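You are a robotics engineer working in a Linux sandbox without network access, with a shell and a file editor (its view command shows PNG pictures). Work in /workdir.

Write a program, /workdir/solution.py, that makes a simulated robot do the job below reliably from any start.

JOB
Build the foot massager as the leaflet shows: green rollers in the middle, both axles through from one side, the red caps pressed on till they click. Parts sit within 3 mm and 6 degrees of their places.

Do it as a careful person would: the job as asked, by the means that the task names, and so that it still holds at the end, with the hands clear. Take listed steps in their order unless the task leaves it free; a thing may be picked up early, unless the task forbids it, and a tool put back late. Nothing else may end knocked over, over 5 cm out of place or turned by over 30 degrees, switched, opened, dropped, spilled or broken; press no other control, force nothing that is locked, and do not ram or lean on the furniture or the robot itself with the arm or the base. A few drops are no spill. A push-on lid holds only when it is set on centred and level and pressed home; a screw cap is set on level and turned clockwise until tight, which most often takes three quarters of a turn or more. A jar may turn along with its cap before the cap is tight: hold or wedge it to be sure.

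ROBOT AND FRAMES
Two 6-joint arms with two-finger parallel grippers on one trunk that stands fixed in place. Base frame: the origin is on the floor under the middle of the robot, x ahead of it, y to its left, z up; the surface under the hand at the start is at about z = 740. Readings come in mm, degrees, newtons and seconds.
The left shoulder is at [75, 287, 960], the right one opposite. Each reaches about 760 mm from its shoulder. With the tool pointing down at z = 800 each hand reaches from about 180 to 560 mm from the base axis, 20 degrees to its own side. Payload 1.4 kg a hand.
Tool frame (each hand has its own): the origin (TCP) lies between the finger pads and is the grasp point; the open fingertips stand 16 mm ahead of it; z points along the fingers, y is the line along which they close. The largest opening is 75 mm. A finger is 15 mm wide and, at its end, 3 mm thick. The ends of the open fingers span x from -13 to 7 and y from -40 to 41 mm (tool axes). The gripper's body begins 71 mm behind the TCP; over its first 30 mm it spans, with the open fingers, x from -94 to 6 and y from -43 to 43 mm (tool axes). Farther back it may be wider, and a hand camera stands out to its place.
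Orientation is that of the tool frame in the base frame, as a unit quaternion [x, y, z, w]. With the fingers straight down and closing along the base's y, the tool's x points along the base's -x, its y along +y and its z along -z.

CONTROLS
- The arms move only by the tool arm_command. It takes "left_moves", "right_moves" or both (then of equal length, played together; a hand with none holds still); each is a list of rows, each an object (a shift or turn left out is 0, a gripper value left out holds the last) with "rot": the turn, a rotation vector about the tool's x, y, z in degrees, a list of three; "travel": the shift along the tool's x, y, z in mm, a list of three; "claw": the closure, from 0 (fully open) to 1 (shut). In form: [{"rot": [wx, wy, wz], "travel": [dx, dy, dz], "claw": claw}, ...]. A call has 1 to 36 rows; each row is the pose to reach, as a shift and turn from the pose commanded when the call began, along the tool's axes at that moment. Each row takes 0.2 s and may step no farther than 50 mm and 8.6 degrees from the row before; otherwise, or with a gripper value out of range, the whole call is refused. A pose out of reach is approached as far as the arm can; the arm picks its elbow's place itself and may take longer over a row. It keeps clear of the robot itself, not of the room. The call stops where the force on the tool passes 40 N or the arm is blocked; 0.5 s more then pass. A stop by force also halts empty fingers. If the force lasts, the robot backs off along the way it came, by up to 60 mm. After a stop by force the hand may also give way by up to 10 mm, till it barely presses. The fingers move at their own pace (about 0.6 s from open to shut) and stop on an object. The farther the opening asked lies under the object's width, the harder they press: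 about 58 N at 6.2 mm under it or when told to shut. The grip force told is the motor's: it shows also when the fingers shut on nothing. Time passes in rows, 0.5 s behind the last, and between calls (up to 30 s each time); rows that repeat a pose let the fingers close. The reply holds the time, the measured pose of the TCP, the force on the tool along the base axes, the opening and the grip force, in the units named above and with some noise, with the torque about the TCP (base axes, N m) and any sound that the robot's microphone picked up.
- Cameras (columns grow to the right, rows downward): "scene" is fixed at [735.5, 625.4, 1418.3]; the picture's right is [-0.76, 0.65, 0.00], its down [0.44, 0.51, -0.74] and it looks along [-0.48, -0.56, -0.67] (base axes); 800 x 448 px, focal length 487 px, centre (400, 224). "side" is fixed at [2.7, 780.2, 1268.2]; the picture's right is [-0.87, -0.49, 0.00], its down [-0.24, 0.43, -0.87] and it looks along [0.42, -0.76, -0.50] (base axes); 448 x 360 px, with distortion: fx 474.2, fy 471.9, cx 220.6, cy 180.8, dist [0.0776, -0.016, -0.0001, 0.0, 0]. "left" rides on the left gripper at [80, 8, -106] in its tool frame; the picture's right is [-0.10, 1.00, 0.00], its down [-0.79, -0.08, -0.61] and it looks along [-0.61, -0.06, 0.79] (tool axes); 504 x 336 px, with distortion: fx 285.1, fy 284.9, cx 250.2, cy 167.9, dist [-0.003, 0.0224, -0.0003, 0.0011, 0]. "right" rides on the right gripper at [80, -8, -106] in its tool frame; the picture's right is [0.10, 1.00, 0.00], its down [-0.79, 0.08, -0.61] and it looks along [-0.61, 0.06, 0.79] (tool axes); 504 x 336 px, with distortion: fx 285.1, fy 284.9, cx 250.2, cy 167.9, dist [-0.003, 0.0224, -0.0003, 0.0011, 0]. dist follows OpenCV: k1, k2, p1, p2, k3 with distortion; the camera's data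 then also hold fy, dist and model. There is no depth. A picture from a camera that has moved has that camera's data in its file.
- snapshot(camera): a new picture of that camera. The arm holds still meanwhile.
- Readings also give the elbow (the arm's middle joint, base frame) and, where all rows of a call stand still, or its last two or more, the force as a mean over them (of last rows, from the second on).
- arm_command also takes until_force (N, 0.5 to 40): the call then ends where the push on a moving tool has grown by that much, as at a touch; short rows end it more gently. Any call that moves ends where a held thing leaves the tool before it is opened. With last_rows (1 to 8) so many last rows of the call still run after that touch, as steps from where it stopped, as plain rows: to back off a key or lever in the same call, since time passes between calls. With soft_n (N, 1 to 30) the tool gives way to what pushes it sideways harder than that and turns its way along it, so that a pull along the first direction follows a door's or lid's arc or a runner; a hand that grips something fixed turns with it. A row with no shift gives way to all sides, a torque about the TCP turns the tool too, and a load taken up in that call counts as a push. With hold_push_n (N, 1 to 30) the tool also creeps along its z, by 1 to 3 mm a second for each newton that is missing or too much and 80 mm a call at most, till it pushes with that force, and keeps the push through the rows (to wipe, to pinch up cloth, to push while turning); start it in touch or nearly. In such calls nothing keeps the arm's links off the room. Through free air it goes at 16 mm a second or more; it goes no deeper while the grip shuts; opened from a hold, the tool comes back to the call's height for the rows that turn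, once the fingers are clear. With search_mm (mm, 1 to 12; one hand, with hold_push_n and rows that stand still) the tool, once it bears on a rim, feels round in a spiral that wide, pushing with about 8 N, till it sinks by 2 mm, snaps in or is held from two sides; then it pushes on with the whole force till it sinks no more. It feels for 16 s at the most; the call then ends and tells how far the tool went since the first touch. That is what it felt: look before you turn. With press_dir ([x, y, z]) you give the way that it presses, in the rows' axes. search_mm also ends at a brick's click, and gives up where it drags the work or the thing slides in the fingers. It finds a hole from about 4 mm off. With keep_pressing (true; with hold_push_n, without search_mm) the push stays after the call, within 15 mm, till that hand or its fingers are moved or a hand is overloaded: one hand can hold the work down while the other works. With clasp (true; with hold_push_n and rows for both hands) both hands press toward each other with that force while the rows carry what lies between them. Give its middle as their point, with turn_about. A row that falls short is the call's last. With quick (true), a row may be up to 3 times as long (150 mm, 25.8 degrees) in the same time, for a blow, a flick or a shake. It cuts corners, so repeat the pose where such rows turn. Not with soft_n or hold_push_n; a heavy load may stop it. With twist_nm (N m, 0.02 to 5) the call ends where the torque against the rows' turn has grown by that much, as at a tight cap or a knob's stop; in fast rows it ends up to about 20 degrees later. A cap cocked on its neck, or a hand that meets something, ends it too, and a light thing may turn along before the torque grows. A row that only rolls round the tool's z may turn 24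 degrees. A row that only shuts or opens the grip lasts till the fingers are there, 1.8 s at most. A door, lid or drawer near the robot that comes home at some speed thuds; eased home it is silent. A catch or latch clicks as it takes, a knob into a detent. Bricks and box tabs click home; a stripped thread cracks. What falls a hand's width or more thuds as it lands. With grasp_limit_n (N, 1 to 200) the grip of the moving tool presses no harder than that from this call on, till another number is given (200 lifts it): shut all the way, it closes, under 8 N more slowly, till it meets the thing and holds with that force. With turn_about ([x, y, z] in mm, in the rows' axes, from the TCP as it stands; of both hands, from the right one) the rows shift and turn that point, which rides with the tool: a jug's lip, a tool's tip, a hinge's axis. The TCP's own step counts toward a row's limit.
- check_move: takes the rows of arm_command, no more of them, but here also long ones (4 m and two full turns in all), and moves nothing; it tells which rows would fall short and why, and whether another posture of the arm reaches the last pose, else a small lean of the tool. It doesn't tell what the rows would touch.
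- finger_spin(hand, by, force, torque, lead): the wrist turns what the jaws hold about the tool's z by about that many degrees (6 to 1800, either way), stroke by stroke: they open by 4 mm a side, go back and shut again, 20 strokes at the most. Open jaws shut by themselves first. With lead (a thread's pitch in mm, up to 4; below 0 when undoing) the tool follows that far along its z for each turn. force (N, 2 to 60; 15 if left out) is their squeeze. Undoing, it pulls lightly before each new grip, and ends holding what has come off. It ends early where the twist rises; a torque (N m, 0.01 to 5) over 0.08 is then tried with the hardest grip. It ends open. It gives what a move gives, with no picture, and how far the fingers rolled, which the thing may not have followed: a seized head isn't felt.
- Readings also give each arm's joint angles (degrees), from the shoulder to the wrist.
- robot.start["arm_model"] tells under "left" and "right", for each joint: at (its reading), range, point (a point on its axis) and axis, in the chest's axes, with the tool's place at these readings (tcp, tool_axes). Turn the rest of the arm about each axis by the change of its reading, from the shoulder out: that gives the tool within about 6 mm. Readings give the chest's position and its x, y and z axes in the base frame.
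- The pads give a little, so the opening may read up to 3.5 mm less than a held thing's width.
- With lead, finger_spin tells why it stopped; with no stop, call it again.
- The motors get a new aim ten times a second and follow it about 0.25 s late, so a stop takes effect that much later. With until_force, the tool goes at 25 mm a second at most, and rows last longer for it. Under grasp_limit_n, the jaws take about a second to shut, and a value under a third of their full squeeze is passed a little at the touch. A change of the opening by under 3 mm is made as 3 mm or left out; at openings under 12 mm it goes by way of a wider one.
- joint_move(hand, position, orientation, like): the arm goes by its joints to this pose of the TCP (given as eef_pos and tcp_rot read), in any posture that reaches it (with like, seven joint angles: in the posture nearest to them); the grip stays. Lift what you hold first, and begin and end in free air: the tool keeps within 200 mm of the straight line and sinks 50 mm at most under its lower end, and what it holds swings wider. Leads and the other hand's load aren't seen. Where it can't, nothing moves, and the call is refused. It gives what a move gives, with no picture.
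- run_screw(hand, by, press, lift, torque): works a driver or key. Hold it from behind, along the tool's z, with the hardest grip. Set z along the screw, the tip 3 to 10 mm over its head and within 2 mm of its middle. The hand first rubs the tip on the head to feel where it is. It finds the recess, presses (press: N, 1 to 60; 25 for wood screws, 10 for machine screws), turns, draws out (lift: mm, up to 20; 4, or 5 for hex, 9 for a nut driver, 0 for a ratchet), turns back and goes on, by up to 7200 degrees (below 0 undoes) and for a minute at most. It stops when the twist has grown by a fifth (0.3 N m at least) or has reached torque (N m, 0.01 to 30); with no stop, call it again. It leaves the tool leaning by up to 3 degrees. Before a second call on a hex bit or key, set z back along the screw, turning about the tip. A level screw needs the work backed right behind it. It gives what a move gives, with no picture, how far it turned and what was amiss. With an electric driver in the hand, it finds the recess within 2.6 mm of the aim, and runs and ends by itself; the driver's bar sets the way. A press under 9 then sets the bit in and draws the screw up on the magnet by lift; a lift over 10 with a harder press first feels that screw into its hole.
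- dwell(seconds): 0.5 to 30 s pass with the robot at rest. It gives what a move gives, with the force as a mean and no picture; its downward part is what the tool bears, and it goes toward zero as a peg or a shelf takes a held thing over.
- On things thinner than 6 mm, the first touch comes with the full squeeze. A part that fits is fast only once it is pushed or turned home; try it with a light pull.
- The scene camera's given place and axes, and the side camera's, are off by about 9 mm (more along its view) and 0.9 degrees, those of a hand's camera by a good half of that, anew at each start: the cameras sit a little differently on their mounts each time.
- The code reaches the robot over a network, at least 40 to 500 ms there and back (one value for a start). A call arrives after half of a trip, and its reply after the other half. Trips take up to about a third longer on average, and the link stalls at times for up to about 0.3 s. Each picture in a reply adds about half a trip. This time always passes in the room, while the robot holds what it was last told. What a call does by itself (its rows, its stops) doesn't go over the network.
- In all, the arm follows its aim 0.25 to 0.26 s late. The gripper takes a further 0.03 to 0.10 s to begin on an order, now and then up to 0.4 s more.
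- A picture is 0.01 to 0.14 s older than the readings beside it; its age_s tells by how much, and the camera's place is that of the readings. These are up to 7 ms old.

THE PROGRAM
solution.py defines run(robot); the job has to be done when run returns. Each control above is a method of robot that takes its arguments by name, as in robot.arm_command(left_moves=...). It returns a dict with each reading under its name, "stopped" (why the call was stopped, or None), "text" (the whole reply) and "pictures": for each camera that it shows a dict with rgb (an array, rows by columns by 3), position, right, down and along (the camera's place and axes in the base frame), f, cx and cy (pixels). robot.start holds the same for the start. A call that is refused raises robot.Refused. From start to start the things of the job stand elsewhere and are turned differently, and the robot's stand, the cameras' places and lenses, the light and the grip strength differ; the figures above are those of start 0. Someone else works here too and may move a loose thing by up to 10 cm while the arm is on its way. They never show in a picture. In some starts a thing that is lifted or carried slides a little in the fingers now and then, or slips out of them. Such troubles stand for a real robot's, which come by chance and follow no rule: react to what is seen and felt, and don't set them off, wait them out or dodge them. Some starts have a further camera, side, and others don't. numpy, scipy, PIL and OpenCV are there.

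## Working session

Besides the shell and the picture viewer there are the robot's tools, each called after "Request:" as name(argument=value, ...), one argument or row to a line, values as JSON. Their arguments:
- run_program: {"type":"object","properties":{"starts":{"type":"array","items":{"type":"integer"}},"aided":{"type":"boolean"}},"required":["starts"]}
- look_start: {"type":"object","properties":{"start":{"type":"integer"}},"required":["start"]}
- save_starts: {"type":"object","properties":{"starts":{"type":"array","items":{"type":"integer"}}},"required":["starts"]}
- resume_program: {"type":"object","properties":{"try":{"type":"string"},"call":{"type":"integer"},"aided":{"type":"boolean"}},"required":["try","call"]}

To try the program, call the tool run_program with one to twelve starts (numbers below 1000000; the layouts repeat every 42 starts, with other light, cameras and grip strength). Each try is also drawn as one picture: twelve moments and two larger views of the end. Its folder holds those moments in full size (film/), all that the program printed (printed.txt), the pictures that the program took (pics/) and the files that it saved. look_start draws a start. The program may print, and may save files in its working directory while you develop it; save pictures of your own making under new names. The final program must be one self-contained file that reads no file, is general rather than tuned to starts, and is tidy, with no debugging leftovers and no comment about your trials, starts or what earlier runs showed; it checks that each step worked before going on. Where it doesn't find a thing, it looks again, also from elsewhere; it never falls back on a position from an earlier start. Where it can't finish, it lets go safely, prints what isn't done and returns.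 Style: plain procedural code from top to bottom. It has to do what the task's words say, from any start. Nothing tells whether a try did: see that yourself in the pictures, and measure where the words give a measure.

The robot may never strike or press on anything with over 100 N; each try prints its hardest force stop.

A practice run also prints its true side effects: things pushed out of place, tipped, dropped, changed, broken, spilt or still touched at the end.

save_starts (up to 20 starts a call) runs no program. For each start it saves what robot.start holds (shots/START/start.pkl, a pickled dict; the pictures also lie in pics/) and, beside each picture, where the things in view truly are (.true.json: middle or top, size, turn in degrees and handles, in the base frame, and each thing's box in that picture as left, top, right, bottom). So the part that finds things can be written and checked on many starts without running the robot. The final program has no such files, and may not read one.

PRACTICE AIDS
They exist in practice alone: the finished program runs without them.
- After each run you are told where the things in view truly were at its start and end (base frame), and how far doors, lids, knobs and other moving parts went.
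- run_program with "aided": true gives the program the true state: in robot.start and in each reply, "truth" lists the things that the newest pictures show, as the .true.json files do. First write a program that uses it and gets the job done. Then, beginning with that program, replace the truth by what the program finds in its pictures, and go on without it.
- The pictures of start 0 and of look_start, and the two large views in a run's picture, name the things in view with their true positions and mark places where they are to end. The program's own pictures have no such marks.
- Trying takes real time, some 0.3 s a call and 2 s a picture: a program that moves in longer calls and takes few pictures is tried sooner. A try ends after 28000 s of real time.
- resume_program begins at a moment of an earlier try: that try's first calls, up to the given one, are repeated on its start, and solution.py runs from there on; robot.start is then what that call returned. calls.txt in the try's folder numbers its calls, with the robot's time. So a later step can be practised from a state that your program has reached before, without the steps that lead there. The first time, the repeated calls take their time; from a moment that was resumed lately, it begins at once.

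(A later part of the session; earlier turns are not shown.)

```bash
cd /workdir && cat src/e_motion.py src/f_survey.py
```

```text
# ---------------------------------------------------------------- moving

FRICTION = np.array([0.43, 0.7, 0.5, 0.35, 0.38, 0.38])     # degrees by which a joint trails its command
STIFFNESS = np.array([1.3, 1.25, 1.25, 0.3, 0.3, 0.3])      # N m for each further degree
CLEAR_HEIGHT = TABLE_Z + 72                                 # above everything but the leaflet
ARM_MARGIN = 25
SLAB_FRONT, SLAB_TOP = 172, 875                             # of the slab that carries the arms


def command(aims, hold=0):
    """Play commanded joint angles, given per hand in lists of one length. False if cut short."""
    tracks = {hand: [arms[hand]["command"]] for hand in aims}
    for angles in zip(*aims.values()):
        legs = {hand: (tracks[hand][-1], forward(hand, q)) for hand, q in zip(aims, angles)}
        count = int(max(max(np.divide(gap_between(*leg), (45, 7))) for leg in legs.values())) + 1
        for hand, leg in legs.items():
            tracks[hand] += [between(*leg, (i + 1) / count) for i in range(count)]
    tracks = {hand: track[1:] + track[-1:] * hold for hand, track in tracks.items()}
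    while any(tracks.values()):
        steps = {hand: [to_step(inv(arms[hand]["command"]) @ goal) for goal in track[:36]]
                 for hand, track in tracks.items()}
        count = min(len(list(itertools.takewhile(lambda step: norm(step[3:]) < 120, each))) for each in steps.values())
        moves = {hand + "_moves": [dict(travel=step[:3].tolist(), rot=step[3:].tolist(), claw=arms[hand]["claw"])
                                   for step in each[:count]] for hand, each in steps.items()}
        reply = note(world["robot"].arm_command(**moves))
        halted = reply["stopped"] or "out of reach" in reply["text"]
        if halted: say("HALT", reply["stopped"], [l for l in reply["text"].split("\n") if "reach" in l])  #D
        for hand in aims:
            arm = arms[hand]
            arm["aim"] = arm["q"] + arm["droop"] if halted else aims[hand][-1]
            arm["command"] = forward(hand, arm["aim"]) if halted else tracks[hand][count - 1]
            tracks[hand] = tracks[hand][count:]
        if halted:
            return False
    return True


def led(hand, path):
    """Commands for a path of joint angles, each joint led by its friction."""
    arm = arms[hand]
    aims, way, passed = [], np.zeros(6), arm["q"].copy()
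    for q in path:
        moving = abs(q - passed) > 0.08
        way[moving] = np.sign(q - passed)[moving]
        passed[moving] = q[moving]
        aims.append(q + arm["droop"] + FRICTION * way)
    return aims


def follow(hand, path, touching=False):
    """Go along a path of joint angles, and learn from a free move how far each joint droops."""
    arm = arms[hand]
    before = arm["q"]
    done = command({hand: led(hand, path)}, hold=1)
    if done and not touching:
        short = path[-1] - arm["q"]
        arm["droop"] += 0.3 * np.clip(short, -1.5, 1.5) * (abs(arm["q"] - before) > 1)
    return done


def eased(count):
    share = np.arange(1, count + 1) / count
    return share * share * (3 - 2 * share)


def line(hand, q, goal, pace):
    """Joint angles along a straight line from q to a pose, about pace mm apart."""
    start = tool(hand, q)
    path = []
    for share in eased(int(max(np.divide(gap_between(start, goal), (pace, 4.5)))) + 2):
        q = joints_for(hand, between(start, goal, share), q)
        if q is None:
            raise Mishap("a place is out of reach")
        path.append(q)
    return path


def move(hand, goal, pace=10, touching=False):
    return follow(hand, line(hand, arms[hand]["q"], goal, pace), touching)


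def focus(points=((0, 0, 0),), loose=(0, 0, 0)):
    """Weights that turn a step of the tool into errors in mm: of these points, but little along `loose`."""
    slack = (np.eye(3) - 0.75 * np.outer(loose, loose)) / np.sqrt(len(points))
    rows = [slack @ np.hstack([np.eye(3), -cross_matrix(point) * RAD]) for point in points]
    return np.vstack(rows + [0.4 * np.eye(6)[3:]])


def miss(hand, goal, weights=focus()):
    return norm(weights @ to_step(inv(tool(hand)) @ goal))


def nudged(hand, goal, weights=focus()):
    """The command for a pose close by.

    A joint that goes on keeps the lead that it has needed so far. The elbow moves in jerks, so the
    other joints make small corrections without it.
    """
    arm = arms[hand]
    step = line(hand, arm["q"], goal, 50)[-1] - arm["q"]
    if abs(step[2]) < 0.5:
        now, axes, points = chain(hand, arm["q"] + arm["zero"])
        effect = weights @ np.kron(np.eye(2), now[:3, :3].T) @ jacobian(axes, points, now[:3, 3])
        step = np.insert(np.linalg.lstsq(np.delete(effect, 2, 1), effect @ step, rcond=None)[0], 2, 0)
    way = np.sign(step) * (abs(step) > 0.04)
    lead = arm["aim"] - arm["droop"] - arm["q"]
    lead = np.where(way == 0, np.clip(lead, -0.3 * FRICTION, 0.3 * FRICTION),
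                    way * np.clip(way * lead, 0.7 * FRICTION, 1.3 * FRICTION + 0.1))
    return arm["q"] + step + arm["droop"] + lead


def nudge(hand, goal, weights=focus()):
    return command({hand: [nudged(hand, goal, weights)]}, hold=1)


def settle(hand, goal, tolerance=1.0, weights=focus(), tries=8):
    """Correct what friction has left of a move, and tell whether the hand has come near enough."""
    errors = [miss(hand, goal, weights)]  #D
    for _ in range(tries):
        if miss(hand, goal, weights) < tolerance or not nudge(hand, goal, weights):
            break
        errors += [miss(hand, goal, weights)]  #D
    say("   settle", hand, np.array(errors))  #D
    return miss(hand, goal, weights) < tolerance


def creep(hand, goal, step=8, lag=4, weights=focus()):
    """Go straight to a pose in short, corrected steps. False if something holds the hand up by lag mm."""
    start = tool(hand)
    count = int(gap_between(start, goal)[0] / step) + 1
    for i in range(count):
        place = between(start, goal, (i + 1) / count)
        if not nudge(hand, place, weights) or not settle(hand, place, lag, weights, 2):
            say("creep held up", i, count, tool(hand)[:3, 3] - place[:3, 3])  #D
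            return False
    return True


def set_gap(hand, gap):
    arm = arms[hand]
    arm["claw"] = float(1 - gap / 75)
    note(world["robot"].arm_command(**{hand + "_moves": [dict(claw=arm["claw"])]}))


def swept(hand, gap=75):
    """Points on the hand and on what it holds, in the tool's frame."""
    held = arms[hand]["held"]
    if held is None:
        return hand_points(gap)
    return np.vstack([hand_points(gap)] + [apply(held["grip"], corners[::3]) for corners, _ in held["shape"]["solids"]])


def in_the_open(points):
    """Whether these points keep off the robot's slab and shoulders, and off the leaflet."""
    slab = (points[:, 0] < SLAB_FRONT) & (points[:, 2] < SLAB_TOP)
    shoulders = [norm(points - arms[hand]["points"][0] - (0, 0, 40), axis=1) < 72 for hand in HANDS]
    return not (slab.any() or np.any(shoulders)) and clear_of_leaflet(points)


def aloft(points, height=CLEAR_HEIGHT):
    return points[:, 2].min() >= height and in_the_open(points)


def apart(hand, q, other=None):
    """The distance between the arms with this one at the joint angles q."""
    clouds = []
    for each, angles in ((hand, q), (OTHER[hand], arms[OTHER[hand]]["q"] if other is None else other)):
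        now, _, joints = chain(each, angles + arms[each]["zero"], arms[each]["base"])
        bones = np.linspace(joints[2:5], [joints[3], joints[4], apply(now, (0, 0, -100))], 6).reshape(-1, 3)
        points = apply(now, swept(each))
        clouds.append(np.vstack([np.insert(bones, 3, 35, axis=1), np.insert(points, 3, 0, axis=1)]))
    first, second = clouds[0][:, None], clouds[1]
    return (norm(first[..., :3] - second[:, :3], axis=2) - first[..., 3] - second[:, 3]).min()


def raised(hand, place):
    """The pose above this one at which the hand is clear of the things on the table."""
    return shift(z=max(0.0, CLEAR_HEIGHT + 6 - apply(place, swept(hand))[:, 2].min())) @ place


def way_up(hand):
    """Joint angles that lift the hand clear, and toward its shoulder if it cannot go straight up."""
    up = raised(hand, tool(hand))
    inward = turn(z=bearing(hand, up[:3, 3]))[:3, 0]
    for back in (0, 15, 40):
        with contextlib.suppress(Mishap):
            return line(hand, arms[hand]["q"], shift(*-back * inward) @ up, 12)
    raise Mishap("the " + hand + " hand cannot rise")


def swing(hand, start, end):
    """Joint angles from start to end, the shoulder drawn back on the way as far as needed, or None."""
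    points = swept(hand)
    shares = eased(int(max(abs(end - start).max() / 5, gap_between(tool(hand, start), tool(hand, end))[0] / 30)) + 2)
    floor = min(CLEAR_HEIGHT, *(apply(tool(hand, q), points)[:, 2].min() for q in (start, end))) - 6
    margin = min(ARM_MARGIN, apart(hand, start) - 5)
    for back in range(0, 41, 5):
        path = [start + (end - start) * share - np.eye(6)[1] * back * np.sin(np.pi * share) for share in shares]
        if all(aloft(apply(tool(hand, q), points), floor) and apart(hand, q) > margin for q in path[1:-1]):
            return path
    return None


def route(hand, goal):
    """Joint angles that lead up, across and down to a pose, or None."""
    path, over = [arms[hand]["q"]], raised(hand, goal)
    if gap_between(raised(hand, tool(hand)), tool(hand))[0] > 8:
        path += way_up(hand)
    end = joints_for(hand, over)
    across = swing(hand, path[-1], end) if end is not None and apart(hand, end) > ARM_MARGIN else None
    if across is None:
        return None
    return path[1:] + across + (line(hand, end, goal, 12) if over[2, 3] > goal[2, 3] else [])


def travel(hand, goal):
    path = route(hand, goal)
    if path is None:
        raise Mishap("there is no free way for the " + hand + " hand")
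    arms[hand]["parked"] = False
    if not follow(hand, path):
        raise Mishap("the " + hand + " hand was stopped on its way")


def park(hand):
    """Take a hand out of the other's way, turned as what it holds allows."""
    if arms[hand]["parked"]:
        return
    for x, y, z, heading in ((270, 330, 920, 0), (320, 400, 940, 90), (300, 380, 980, 45), (270, 330, 1000, 0)):
        place = shift(x, SIDE[hand] * y, z) @ downward(SIDE[hand] * heading)
        if in_the_open(apply(place, swept(hand))) and route(hand, place):
            break
    travel(hand, place)
    arms[hand]["parked"] = True


def bearing(hand, point):
    """The direction from a hand's shoulder to a point."""
    way = np.asarray(point)[:2] - arms[hand]["points"][0, :2]
    return np.arctan2(way[1], way[0]) / RAD


DETOURS = sorted(itertools.product((0, 20, -20, 45, -45), (0, 12, -12, 24, -24, 36), (0, 15, -15, 30, -30),
                                   (1, 0.85, 1.17)),
                 key=lambda d: np.square([d[0] / 15, d[1] / 12, d[2] / 12, (1 - d[3]) * 10]).sum())


def look(hand, target, heading, tilt, distance, off_axis=25, spare=()):
    """A picture of a point, seen at tilt from above toward heading or as nearly so as the arm can.

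    The point is seen off_axis degrees from the fingers' direction; under 35 they cannot hide it.
    spare lists joint angles of the other arm for which room is to be left. A step that is tried
    again looks from a little elsewhere.
    """
    heading += (0, 12, -12, 24, -24)[world["failures"] % 5]
    ray = np.array([-np.sin(off_axis * RAD), 0, np.cos(off_axis * RAD)])
    points = swept(hand)
    for swerve, tip, lean, scale in DETOURS:
        place = (shift(*target) @ downward(heading + swerve, tilt + tip - off_axis, lean)
                 @ shift(*-(mount(hand)[:3, 3] + ray * distance * scale)))
        in_front = (place @ mount(hand))[0, 3] > SLAB_FRONT - 25
        path = route(hand, place) if in_front and aloft(apply(place, points)) else None
        if path and all(apart(hand, path[-1], q) > ARM_MARGIN + 8 for q in (None, *spare)):
            say("   look", hand, swerve, tip, lean, scale)  #D
            travel(hand, place)
            return snap(hand)
    return None


# ---------------------------------------------------------------- the frame's place

def fit_frame(view, place):
    """Fit the frame against the table, or against the floor as well where that shows much more of it."""
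    fits = []
    for shape, worth in ((FRAME, 1), (dict(FRAME, outside=[TABLE, GREY]), 0.6)):
        found = fit(view, place, shape, [20, 20, 20, 4, 4, 4], [10, 8, 6, 4, 3, 2, 2])
        upright = found["place"][2, 2] > np.cos(10 * RAD) and abs(found["place"][2, 3] - TABLE_Z) < 35
        good = upright and found["agree"] * worth > 45 and found["share"] > 0.68
        fits.append(dict(found, shape=shape, score=good * worth * found["agree"] * found["share"]))
        if fits[0]["score"] > 100:
            break
    return max(fits, key=lambda each: each["score"])


def spot_frame(view):
    """The best fit of the frame anywhere in a picture."""
    wood = seen_from_above(view, TABLE_Z + 30) == WOOD
    density = cv2.blur(wood.astype(np.float32), (27, 27))
    guesses = []
    for x, y in peaks(density, 0.35, 70)[:5]:
        tried = [slide(view, on_table(x, y, yaw), FRAME, 35) for yaw in range(0, 180, 12)]
        guesses += sorted(tried, key=lambda each: -each[1])[:3]
    fits = [fit_frame(view, place) for place, _ in sorted(guesses, key=lambda each: -each[1])[:7]]
    return max(fits, key=lambda found: found["score"], default=dict(score=0))


def add_stand(place):
    """Begin a new place of the frame, which the sightings from now on refine."""
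    if all(sighting["stand"] != len(world["stands"]) - 1 for sighting in world["sightings"]):
        del world["stands"][-1:]
    world["stands"].append(np.array([place[0, 3], place[1, 3], yaw_of(place)]))
    world["frame"] = on_table(*world["stands"][-1])


def trained(hand):
    """Whether an arm has seen the frame often enough to be calibrated."""
    return sum(sighting["hand"] == hand for sighting in world["sightings"]) > 4


def take_in_frame(view):
    """Find the frame in a picture, where it was or anywhere else, and calibrate with it.

    The picture's camera is then put where it saw the frame from, for measuring what lies near that.
    """
    expected = world["frame"]
    found = fit_frame(view, expected)
    if found["score"] < 100:
        found = max(found, fit_frame(view, slide(view, expected, FRAME, 50)[0]), key=lambda each: each["score"])
    if not found["score"]:
        found = spot_frame(view)
    if not found["score"]:
        say("frame not in view"); show(view, [(expected, FRAME)], "noframe")  #D
        return False
    if (inv(expected) @ found["place"])[0, 0] < 0:
        flip = np.diag([-1, -1, 1, -1, -1, 1])
        found.update(place=found["place"] @ turn(z=180), information=flip @ found["information"] @ flip)
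    say("frame seen", view["hand"], found["agree"], found["share"], to_step(inv(expected) @ found["place"]))  #D
    if not close(expected, found["place"], *((9, 3) if trained(view["hand"]) else (60, 12))):
        add_stand(found["place"])
    sight_frame(view, found)
    calibrate()
    anchor(view, fit(aim(view), world["frame"], found["shape"], [2, 2, 1.5, 0.4, 0.4, 0.5], [6, 4, 3, 2])["place"])
    return True


def anchor(view, seen):
    """Move a picture's camera so that the frame, seen at this pose, comes to its known place."""
    for key in ("tool", "camera"):
        view[key] = world["frame"] @ inv(seen) @ view[key]
    view["eye"] = inv(view["camera"])


def study_frame(hand, count):
    """Look at the frame from all round, which calibrates the arm near it."""
    park(OTHER[hand])
    for i, swerve in enumerate(np.linspace(-95, 95, count)):
        middle = apply(world["frame"], (0, 0, 25))
        view = look(hand, middle, bearing(hand, middle) + swerve, (15, 42)[i % 2], (310, 280)[i % 2])
        if view:
            world["views"].append(view)
            take_in_frame(view)


# ---------------------------------------------------------------- a map of the table

CELL = 4.0
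MAP_CORNER = np.array([100.0, -600.0])
GRID = np.stack(np.meshgrid(np.arange(100, 860, CELL), np.arange(-600, 700, CELL), indexing="ij"), -1)
UNSEEN = 255


def on_map(layer, points, outside=0):
    return lookup(layer, ((np.asarray(points)[..., :2] - MAP_CORNER) / CELL)[..., ::-1], outside)


def seen_from_above(view, height):
    """The picture's colours laid on the map, as if everything were at this height."""
    points = np.dstack([GRID, np.full(GRID.shape[:2], height)])
    label = lookup(np.where(view["gripper"], UNSEEN, view["label"]), pixels(view, points), UNSEEN)
    return np.where(norm(points - view["camera"][:3, 3], axis=2) < 560, label, UNSEEN)


def peaks(layer, least, apart):
    """The places of a map's highest values, the best first."""
    layer, found = layer.copy(), []
    while layer.max() > least and len(found) < 12:
        found.append(GRID[np.unravel_index(layer.argmax(), layer.shape)])
        layer[norm(GRID - found[-1], axis=2) < apart] = least
    return found


def distance_to(cells):
    return ndimage.distance_transform_edt(~cells) * CELL - CELL / 2


def map_table(doubt):
    """Maps of the distance to the bare table's end, to the tray and rack, and to the leaflet."""
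    labels = []
    for view in world["views"]:
        frame = cv2.dilate(area(view, world["frame"], FRAME), np.ones((9, 9), np.uint8)) > 0
        labels.append(seen_from_above(dict(view, gripper=view["gripper"] | frame), TABLE_Z))
    labels = np.array(labels)
    seen = (labels != UNSEEN).sum(0)
    bare = (labels == TABLE).sum(0) > seen / 4
    bare |= (seen == 0) & (norm(GRID - world["frame"][:2, 3], axis=2) < 140)
    bare = ndimage.binary_opening(bare, np.ones((3, 3)))
    paper = cv2.blur(np.isin(labels, (GREY, DARK)).sum(0) / np.maximum(seen, 1) * ~bare, (13, 13)) > 0.5
    paper = ndimage.binary_dilation(paper & (np.cumsum(bare, 0) > 15), iterations=3) & ~bare
    behind = np.cumsum(paper, 0) > 0
    wooden = np.isin(labels, (WOOD, BROWN, RED, GREEN)).sum(0) > seen / 2
    world["room"] = distance_to(~bare | behind)
    world["stock"] = distance_to(ndimage.binary_opening(wooden & ~bare & ~behind, np.ones((2, 2))))
    world["leaflet"] = distance_to(behind) - doubt


def clear_of_leaflet(points):
    """The leaflet leans away from the robot, so there is more room higher up."""
    if "leaflet" not in world:
        return True
    height = points[:, 2:] - TABLE_Z
    room = on_map(world["leaflet"], points - height * [0.4, 0, 0], 99)
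    return bool(((room > 10) | (height[:, 0] > 285)).all())


def survey(hand):
    """Pictures of this hand's half of the table."""
    park(OTHER[hand])
    side = SIDE[hand]
    spots = [(290, 340, 22, 0), (290, 90, 22, 0), (440, 90, 24, 0), (440, 330, 24, 0),
             (590, 330, 40, 0), (590, 90, 40, 0)]
    views = [look(hand, (x, side * y + 50, TABLE_Z), heading, tilt, 350) for x, y, tilt, heading in spots]
    views = [view for view in views if view]
    world["views"] += views
    return views


def find_frame(views):
    found, view = max(((spot_frame(view), view) for view in views), key=lambda each: each[0]["score"])
    say("spotted", found["score"], found.get("place", np.eye(4))[:3, 3])  #D
    if found["score"]:
        add_stand(found["place"])
        sight_frame(view, found)
        calibrate()
    return found["score"] > 0
```

```bash
cd /workdir && cat src/i_handling.py src/k_main.py
```

```text
# ---------------------------------------------------------------- taking parts

OPENING = {"brown": 62, "green": 62, "cap": 40, "axle": 40}
HIGHEST_GRIP = {"brown": 9, "green": 9, "cap": 2.5, "axle": 3}     # above the usual one
ROLLER_GAP = 53     # the opening with which the fingers fit between the rows


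def shut(hand, width):
    """Shut the fingers and tell whether they hold something of this width."""
    set_gap(hand, 0)
    say("shut", hand, arms[hand]["gap"])  #D
    return width - 3.5 < arms[hand]["gap"] < width + 5


def forget(part):
    world["parts"] = [other for other in world["parts"] if other is not part]


def search(kind, hand, near):
    """Look for loose parts round a point, then over the whole table."""
    park(OTHER[hand])
    target = (*near[:2], TABLE_Z + 20)
    views = [look(hand, target, bearing(hand, near) + swerve, 20, 360) for swerve in (-60, 0, 60)]
    register([view for view in views if view], kind)
    if sum(part["kind"] == kind for part in world["parts"]) < COUNT[kind]:
        register(survey(hand) + survey(OTHER[hand]), kind)


def grasp_for(hand, part):
    """The part's pose, turned and rolled as the hand can best take it, or None.

    A roller may be taken from either end. A cap may be taken a little askew, and turns square in the fingers.
    The fingertips may brush the table.
    """
    kind, best, most = part["kind"], None, 0
    lift = shift(z=max(0, TABLE_Z + RADIUS[kind] + 2 - part["place"][2, 3]))
    for yaw, lean in itertools.product({"axle": (0,), "cap": (0, 6, -6, 12, -12)}.get(kind, (0, 180)), LEANS):
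        place = part["place"] @ turn(z=yaw)
        merit = lean_merit(hand, [lift @ place], HOLD[kind], OPENING[kind], things(part), lean)
        merit *= 1 - abs(wrap(yaw, 180)) / 100 - 0.05 * (place[1, 0] < 0)
        if merit > most:
            best, most = place @ turn(x=lean), merit
    return best


def slipped(hand):
    return arms[hand]["gap"] < 2 * RADIUS[arms[hand]["held"]["kind"]] - 7


def check_hold(hand):
    if slipped(hand):
        raise Mishap("the " + arms[hand]["held"]["kind"] + " part has slipped out")


def held_place(hand):
    return tool(hand) @ arms[hand]["held"]["grip"]


def hand_bodies(hand):
    return [(tool(hand), fingers(arms[hand]["gap"])), (tool(hand), PALM)]


def sight_held(hand, views):
    """Measure how the held part lies in the fingers, in which it may have slid or swivelled. False if unseen."""
    check_hold(hand)
    dump("held", views, hand=hand)  #D
    held = arms[hand]["held"]
    blockers = things() + hand_bodies(hand)
    fits = []
    spread = [0.3, 1, 4, 0.01, 1, 0.5] if views[0]["hand"] == hand else [3, 1.5, 3, 0.01, 3, 1.2]
    for droop in (0, 4, -4, 8, -8, 12, -12, 17, -17, 22, 28, 34):
        guess = tool(hand) @ turn(y=droop * np.sign(held["grip"][1, 1])) @ held["grip"]
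        fits.append(fit_part(views, guess, held["kind"], spread, blockers, ([12, 8, 5], [4, 3, 2])))
        found = fits[-1]  #D
        say("held seen", droop, len(views), found["agree"], found["share"], found["sure"], to_step(inv(held_place(hand)) @ found["place"]))  #D
        if fits[-1]["sure"] == len(views) and fits[-1]["share"] > 0.72:
            break
    found = max(fits, key=lambda each: each["agree"] * each["share"] * (1.25 if each is fits[0] else 1))
    for i, view in enumerate(views): show(view, [(found["place"], held["shape"])], f"held{i}", gripper_of(view) + blockers)  #D
    if found["sure"]:
        held["grip"] = inv(tool(hand)) @ found["place"]
    return found["sure"] > 0


def sight_from_other(hand, target, distance, viewpoints):
    """Measure with the other hand's camera how the part in this hand lies to the frame."""
    for swerve, steepness in ((0, 1), (0, 0.4), (25, 0.7), (-25, 0.7)):
        views = [look(OTHER[hand], apply(world["frame"], target), yaw_of(world["frame"]) + heading + swerve,
                      tilt * steepness, distance, 30) for heading, tilt in viewpoints]
        views = [view for view in views if view and take_in_frame(view)]
        if views and sight_held(hand, views):
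            return
    raise Mishap("the " + arms[hand]["held"]["kind"] + " part is not to be seen in the hand")


def draw_back(hand):
    """Draw a held axle out of the frame, or a cap off its axle, and raise the hand."""
    held = arms[hand]["held"]
    if held and held["kind"] in ("axle", "cap"):
        length = SHAFT_LENGTH if held["kind"] == "axle" else CAP_LENGTH / 2
        line_up = inv(world["frame"]) @ held_place(hand)
        x, y, z = apply(line_up, (length, 0, 0))
        depth = 12 + CHEEK_OUT + x if held["kind"] == "axle" else 28 + CHEEK_OUT - x
        if depth > 0 and abs(x) < 110 and abs(abs(y) - ROW) < 9 and abs(z - BORE) < 9 and abs(line_up[0, 0]) > 0.95:
            creep(hand, held_place(hand) @ shift(x=-depth) @ inv(held["grip"]), 12, 9)
    follow(hand, way_up(hand), touching=True)


def free_spots(kind):
    """Points on the bare table, away from all things and from the axles' way, those handy for this kind first."""
    taken = apply(world["frame"], np.vstack([FOOTPRINT, CORRIDOR]))[:, :2]
    room = np.minimum(np.minimum(obstacles(), world["room"]), cKDTree(taken).query(GRID)[0])
    handy = (380, SIDE[WORKER[kind]] * 100)
    return peaks(np.minimum(room, 60) - norm(GRID - handy, axis=2) / 15 + 30 * (room > 25), 25, 45)


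def corners_of(kind):
    return np.vstack([corners for corners, _ in SHAPES[kind]["solids"]])


def approach(hand, place):
    """The poses at which a hand begins and ends its way down."""
    return [shift(z=8) @ raised(hand, place), place]


def can_lay(hand, kind, place, put, room):
    """Whether a hand at the pose put can lay a part at this place, given a map of the free table."""
    points = apply(place, np.linspace(corners_of(kind).min(0), corners_of(kind).max(0), 20) * [1, 0, 0])
    return (on_map(room, points).min() > 8 and clearance(points, things()) > 8
            and room_for(hand, approach(hand, put), OPENING[kind], things()) > 5)


def takes_of(part):
    """Ways to take a part, the plainest first: the hand's pose, the part's once gripped, and the pitch to lay it with.

    A part that stands on end is tipped most of the way, and falls the rest. One that is taken askew
    turns square to the fingers.
    """
    place, over = part["place"], shift(*middle_of(part)) @ shift(z=8)
    if abs(place[2, 0]) > 0.7:
        return [(over @ downward(heading, 35), place, -35) for heading in range(0, 360, 30)]
    askews, quarters = ((0,), (0, 180)) if part["kind"] == "axle" else ((0, 15, -15, 30, -30), (0, 180, 90, -90))
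    return [(over @ downward(yaw_of(place) + askew + quarter, pitch), over @ turn(z=askew) @ inv(over) @ place, pitch)
            for askew, pitch, quarter in itertools.product(askews, (0, 25, 40, 48), quarters)]


def usable(kind, laid):
    """Whether a part that is laid down so will lie about along the axles' way, and within its hand's reach."""
    facing = -laid[1, 0] if kind == "axle" else laid[1, 0]
    if kind in ROLLERS or abs(laid[2, 0]) > 0.2:
        facing = abs(facing)
    if kind != "axle":
        laid = flat(*laid[:2, 3], TABLE_Z + RADIUS[kind], yaw_of(laid) % 180)
    return facing > 0.88 and best_lean(WORKER[kind], [level(laid)], HOLD[kind], OPENING[kind], things()) is not None


def relay_plan(part):
    """A hand and its poses for taking a part that cannot be used as it lies, and for laying it down well.

    If that cannot be done at once, the part is only brought to where both hands reach it. None if
    neither hand can take it.
    """
    kind, room = part["kind"], np.minimum(obstacles(), world["room"])
    spots = free_spots(kind)
    takes = [(hand, take, place, pitch) for hand in (WORKER[kind], OTHER[WORKER[kind]]) if not arms[hand]["held"]
             for take, place, pitch in takes_of(part)
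             if room_for(hand, approach(hand, take), OPENING[kind], things(part)) > 4]
    for well, (hand, take, place, pitch) in itertools.product((True, False), takes[:8]):
        for spot, heading in itertools.product(spots, range(0, 360, 15)):
            put = shift(*spot, TABLE_Z) @ downward(heading, pitch)
            laid = put @ inv(take) @ place
            rest = shift(z=TABLE_Z + 1.5 - apply(laid, corners_of(kind))[:, 2].min())
            if (not well or usable(kind, rest @ laid)) and can_lay(hand, kind, rest @ laid, rest @ put, room):
                return hand, take, rest @ put
    return None


def lower_onto_table(hand, put):
    travel(hand, shift(z=20) @ put)
    creep(hand, put, 7, 3)
    release(hand, OPENING[arms[hand]["held"]["kind"]], (0, 0, 50))


def put_down(hand):
    """Lay what a hand holds on a free part of the table, if possible so that it can be used from there."""
    park(OTHER[hand])
    kind, grip = arms[hand]["held"]["kind"], arms[hand]["held"]["grip"]
    room, yaws = np.minimum(obstacles(), world["room"]), (-90, 90, -70, 70, -110, 110, -45, 45, 0, 180, -135, 135)
    for well, spot, yaw in itertools.product((True, False), free_spots(kind), yaws):
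        place = flat(*spot, TABLE_Z + RADIUS[kind] + 2, yaw)
        put = place @ inv(grip)
        if (not well or usable(kind, place)) and can_lay(hand, kind, place, put, room) and route(hand, put):
            say("put down", kind, well, spot, yaw)  #D
            lower_onto_table(hand, put)
            return
    raise Mishap("there is no place to lay the " + kind + " part down")


def lay_aside(hand):
    """Put down what a hand holds and see where it has come to lie, so that it can be taken afresh."""
    kind = arms[hand]["held"]["kind"]
    put_down(hand)
    search(kind, hand, tool(hand)[:3, 3])


def relay(part):
    """Lay a part afresh, or else move the frame, which may hem it in."""
    kind, plan = part["kind"], relay_plan(part)
    if plan is None:
        part["berth"] = 45
        place_frame()
        search(kind, WORKER[kind], middle_of(part))
        raise Mishap("neither hand could take the " + kind + " part")
    hand, take, put = plan
    say("relay", kind, hand, take[:3, 3], take[:3, 2], put[:3, 3], put[:3, 2])  #D
    park(OTHER[hand])
    travel(hand, shift(z=60) @ take)
    set_gap(hand, OPENING[kind])
    settle(hand, shift(z=60) @ take, 2)
    if creep(hand, take, 12) and shut(hand, 2 * RADIUS[kind]):
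        forget(part)
        arms[hand]["held"] = dict(kind=kind, shape=SHAPES[kind], grip=inv(take) @ part["place"], put=put)
        lower_onto_table(hand, put)
    else:
        release(hand, OPENING[kind], (0, 0, 50))
    search(kind, WORKER[kind], tool(hand)[:3, 3])


def pick_up(hand, kind, place):
    """Grip the part at this pose and lift it a little. Tells whether it has come along.

    The lower finger of a leaning hand may pinch a slat of the part's cradle, so such a hand grips higher up.
    """
    move(hand, place @ shift(z=24) @ HOLD[kind])
    settle(hand, place @ shift(z=24) @ HOLD[kind], 1.5)
    for more in (0, 0.17):
        grasp = place @ shift(z=min(HIGHEST_GRIP[kind], RADIUS[kind] * (abs(place[2, 1]) + more))) @ HOLD[kind]
        if creep(hand, grasp, 9):
            settle(hand, grasp, 1.0 if kind == "cap" else 1.5, tries=5)
        gripped = shut(hand, 2 * RADIUS[kind])
        grip = pose(inv(HOLD[kind])[:3, :3], apply(inv(tool(hand)), place[:3, 3]) * [1, 0, 1])
        say("grasped", np.arcsin(place[2, 1]) / RAD, to_step(inv(place) @ tool(hand) @ inv(HOLD[kind])))  #D
        if gripped and creep(hand, shift(z=10) @ grasp, 11, 6):
            arms[hand]["held"] = dict(kind=kind, shape=SHAPES[kind], grip=grip)
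            return True
        set_gap(hand, OPENING[kind])
        if not gripped:
            break
    return False


def in_the_way(part):
    """Whether a loose part lies in the frame, or so high up that a passing hand might meet it."""
    x, y, z = apply(inv(world["frame"]), part["place"][:3, 3])
    return abs(x) < CHEEK_OUT and abs(y) < 70 or z > 55


def fetch(kind):
    """Take a loose part of this kind, after a close look from two sides."""
    hand = WORKER[kind]
    park(OTHER[hand])
    if arms[hand]["held"]:
        return
    if not loose([kind]):
        search(kind, hand, world["frame"][:3, 3])
    parts = sorted(loose([kind]), key=lambda part: norm(middle_of(part) - world["frame"][:3, 3]))
    parts = list(filter(in_the_way, parts)) or parts
    part, place = next(((part, place) for part in parts for place in [grasp_for(hand, part)] if place is not None),
                       (None, None))
    if not parts:
        raise Mishap("no " + kind + " part is to be seen")
    if part is None:
        relay(parts[0])
        raise Mishap("the " + kind + " part had to be laid afresh")
    middle = middle_of(part)
    set_gap(hand, OPENING[kind])
    across = min((yaw_of(place) + 90, yaw_of(place) - 90), key=lambda yaw: abs(wrap(yaw - bearing(hand, middle))))
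    views = [look(hand, middle, across, 30, 210)]
    travel(hand, place @ shift(z=60) @ HOLD[kind])
    views = [view for view in views + [snap(hand)] if view]
    dump("look", views, index=[each is part for each in world["parts"]].index(True))  #D
    lying, found = part["place"], refit(views, part)
    say("close look", kind, found["agree"], found["share"], found["sure"], to_step(inv(lying) @ found["place"]))  #D
    for i, view in enumerate(views): show(view, [(found["place"], SHAPES[kind])], f"look{i}")  #D
    if found["sure"] < len(views):
        search(kind, hand, middle)
        raise Mishap("the " + kind + " part isn't where it was")
    part["place"] = found["place"]
    if not aligned(found["place"], lying):
        raise Mishap("the " + kind + " part lies otherwise than it seemed")
    if kind == "cap" and hollow(views[-1], found["place"] @ turn(z=180) @ shift(x=CAP_LENGTH / 2)):
        part["place"] = found["place"] @ turn(z=180)
        raise Mishap("the cap lies the other way round")
    place = found["place"] @ inv(lying) @ place
    if not pick_up(hand, kind, place):
        move(hand, place @ shift(z=60) @ HOLD[kind], touching=True)
        search(kind, hand, middle)
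        raise Mishap("the " + kind + " part hasn't come up with the fingers")
    forget(part)
    draw_back(hand)
    check_hold(hand)


def release(hand, gap, way):
    """Open the fingers to a gap and draw the hand off by this shift."""
    set_gap(hand, gap)
    arms[hand]["held"] = None
    move(hand, shift(*way) @ tool(hand), 8, touching=True)
    arms[hand]["claw"] = 0.0


# ---------------------------------------------------------------- the job

def look_round():
    """Find the frame and the parts, and calibrate both arms.

    If one arm cannot see the frame, this is done again once the frame has been brought nearer.
    """
    for _ in range(2):
        world["views"] = []
        if not find_frame(survey("left") + survey("right")):
            raise Mishap("the frame is not to be seen")
        map_table(25)
        for hand in ("right", "left"):
            study_frame(hand, 5)
        map_table(0)
        for kind in SHAPES:
            register(world["views"], kind)
        say("parts", [(p["kind"], p["place"][:3, 3], round(yaw_of(p["place"]))) for p in world["parts"]])  #D
        if all(map(trained, HANDS)):
            return
        place_frame()


def set_frame():
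    """Stand the frame at the place of work and refine the calibration there."""
    place_frame()
    for hand in HANDS:
        study_frame(hand, 5)
    world["work place"] = world["frame"]
    say("misfits", [round(s["misfit"]) for s in world["sightings"]], [arms[h]["zero"] for h in HANDS])  #D


def build_row(row):
    fill_row(row)
    push_axle(row)


def square_frame():
    """Stand the frame where the shoulders can bear a hard push along the axles, if it can be moved."""
    if leverage(world["frame"][None]) > LONGEST_LEVER and world["misses"] < 3:
        world["misses"] += 1
        set_frame()


def check_build():
    """Space the rollers, and see that the axles and the caps are home."""
    space_rollers()
    for hand, kind, x in (("left", "axle", -70), ("right", "cap", 70)):
        view = see_frame(hand, yaw_of(world["frame"]) + 90, x)
        for part in seated([kind]):
            out = stands_out(view, part)
            if out is None or abs(out) > 3:
                raise Mishap("the " + kind + " part isn't home")


def recover():
    """Bring both hands up from the work, and look for what they have lost."""
    lost = []
    for hand in ("right", "left"):
        arm = arms[hand]
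        if arm["held"] and slipped(hand):
            lost.append((arm["held"]["kind"], hand, held_place(hand)[:3, 3]))
            arm["held"] = None
        elif arm["held"] and "put" in arm["held"]:
            lost.append((arm["held"]["kind"], hand, arm["held"]["put"][:3, 3]))
            lower_onto_table(hand, arm["held"]["put"])
        elif not arm["held"] and arm["claw"] == 1:
            set_gap(hand, min(arm["gap"] + 14, 75))
        draw_back(hand)
        if not arm["held"]:
            arm["claw"] = 0.0
    for kind, hand, near in lost:
        search(kind, hand, near)


def tidy_up():
    """Lay down a part that has been held through several mishaps, and set the frame again if it is displaced."""
    for hand in HANDS:
        held = arms[hand]["held"]
        if held:
            held["mishaps"] = held.get("mishaps", 0) + 1
            if held["mishaps"] % 4 == 0:
                lay_aside(hand)
    if "work place" in world and (not close(world["work place"], world["frame"], 30, 10)
                                  or world["failures"] % 3 == 2 and not within_reach(world["frame"], 0)):
        set_frame()


def attempt(step, *details):
    """Do a step, afresh after each mishap. Tells whether it was done."""
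    world["misses"] = 0
    for failures in range(14):
        world.update(failures=failures, views=[])
        try:
            if failures:
                recover()
            tidy_up()
            step(*details)
            return True
        except (Mishap, ValueError, world["robot"].Refused) as mishap:
            print("Mishap:", mishap)
            say("MISHAP", mishap, "\n", traceback.format_exc().split("\n")[-4:-2], truth_local()); checkpoint(f"mishap{DEV['n']}")  #D
    return False


def let_go():
    """Put down what the hands hold and take them out of the way."""
    for hand in HANDS:
        try:
            recover()
            if arms[hand]["held"]:
                put_down(hand)
            park(hand)
        except (Mishap, ValueError, world["robot"].Refused) as mishap:
            print("Mishap:", mishap)


STEPS = [("finding the parts", look_round), ("setting the frame", set_frame),
         ("the first row of rollers and its axle", build_row, 1), ("the second row and its axle", build_row, -1),
         ("squaring the frame", square_frame), ("the first cap", press_cap, 1), ("the second cap", press_cap, -1),
         ("spacing the rollers", check_build)]


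def run(robot):
    world.update(robot=robot, frame=np.eye(4), sightings=[], stands=[], views=[], parts=[], sounds=[])
    for hand in HANDS:
        set_up_arm(hand, robot.start)
    note(robot.start)
    for hand in HANDS:
        sight_fingers(prepare(hand, robot.start["pictures"][hand]))
    for i, (_, *step) in enumerate(STEPS):
        if not attempt(*step):
            print("Not done:", ", ".join(name for name, *_ in STEPS[i:]))
            break
    else:
        print("The massager is built.")
    let_go()
```

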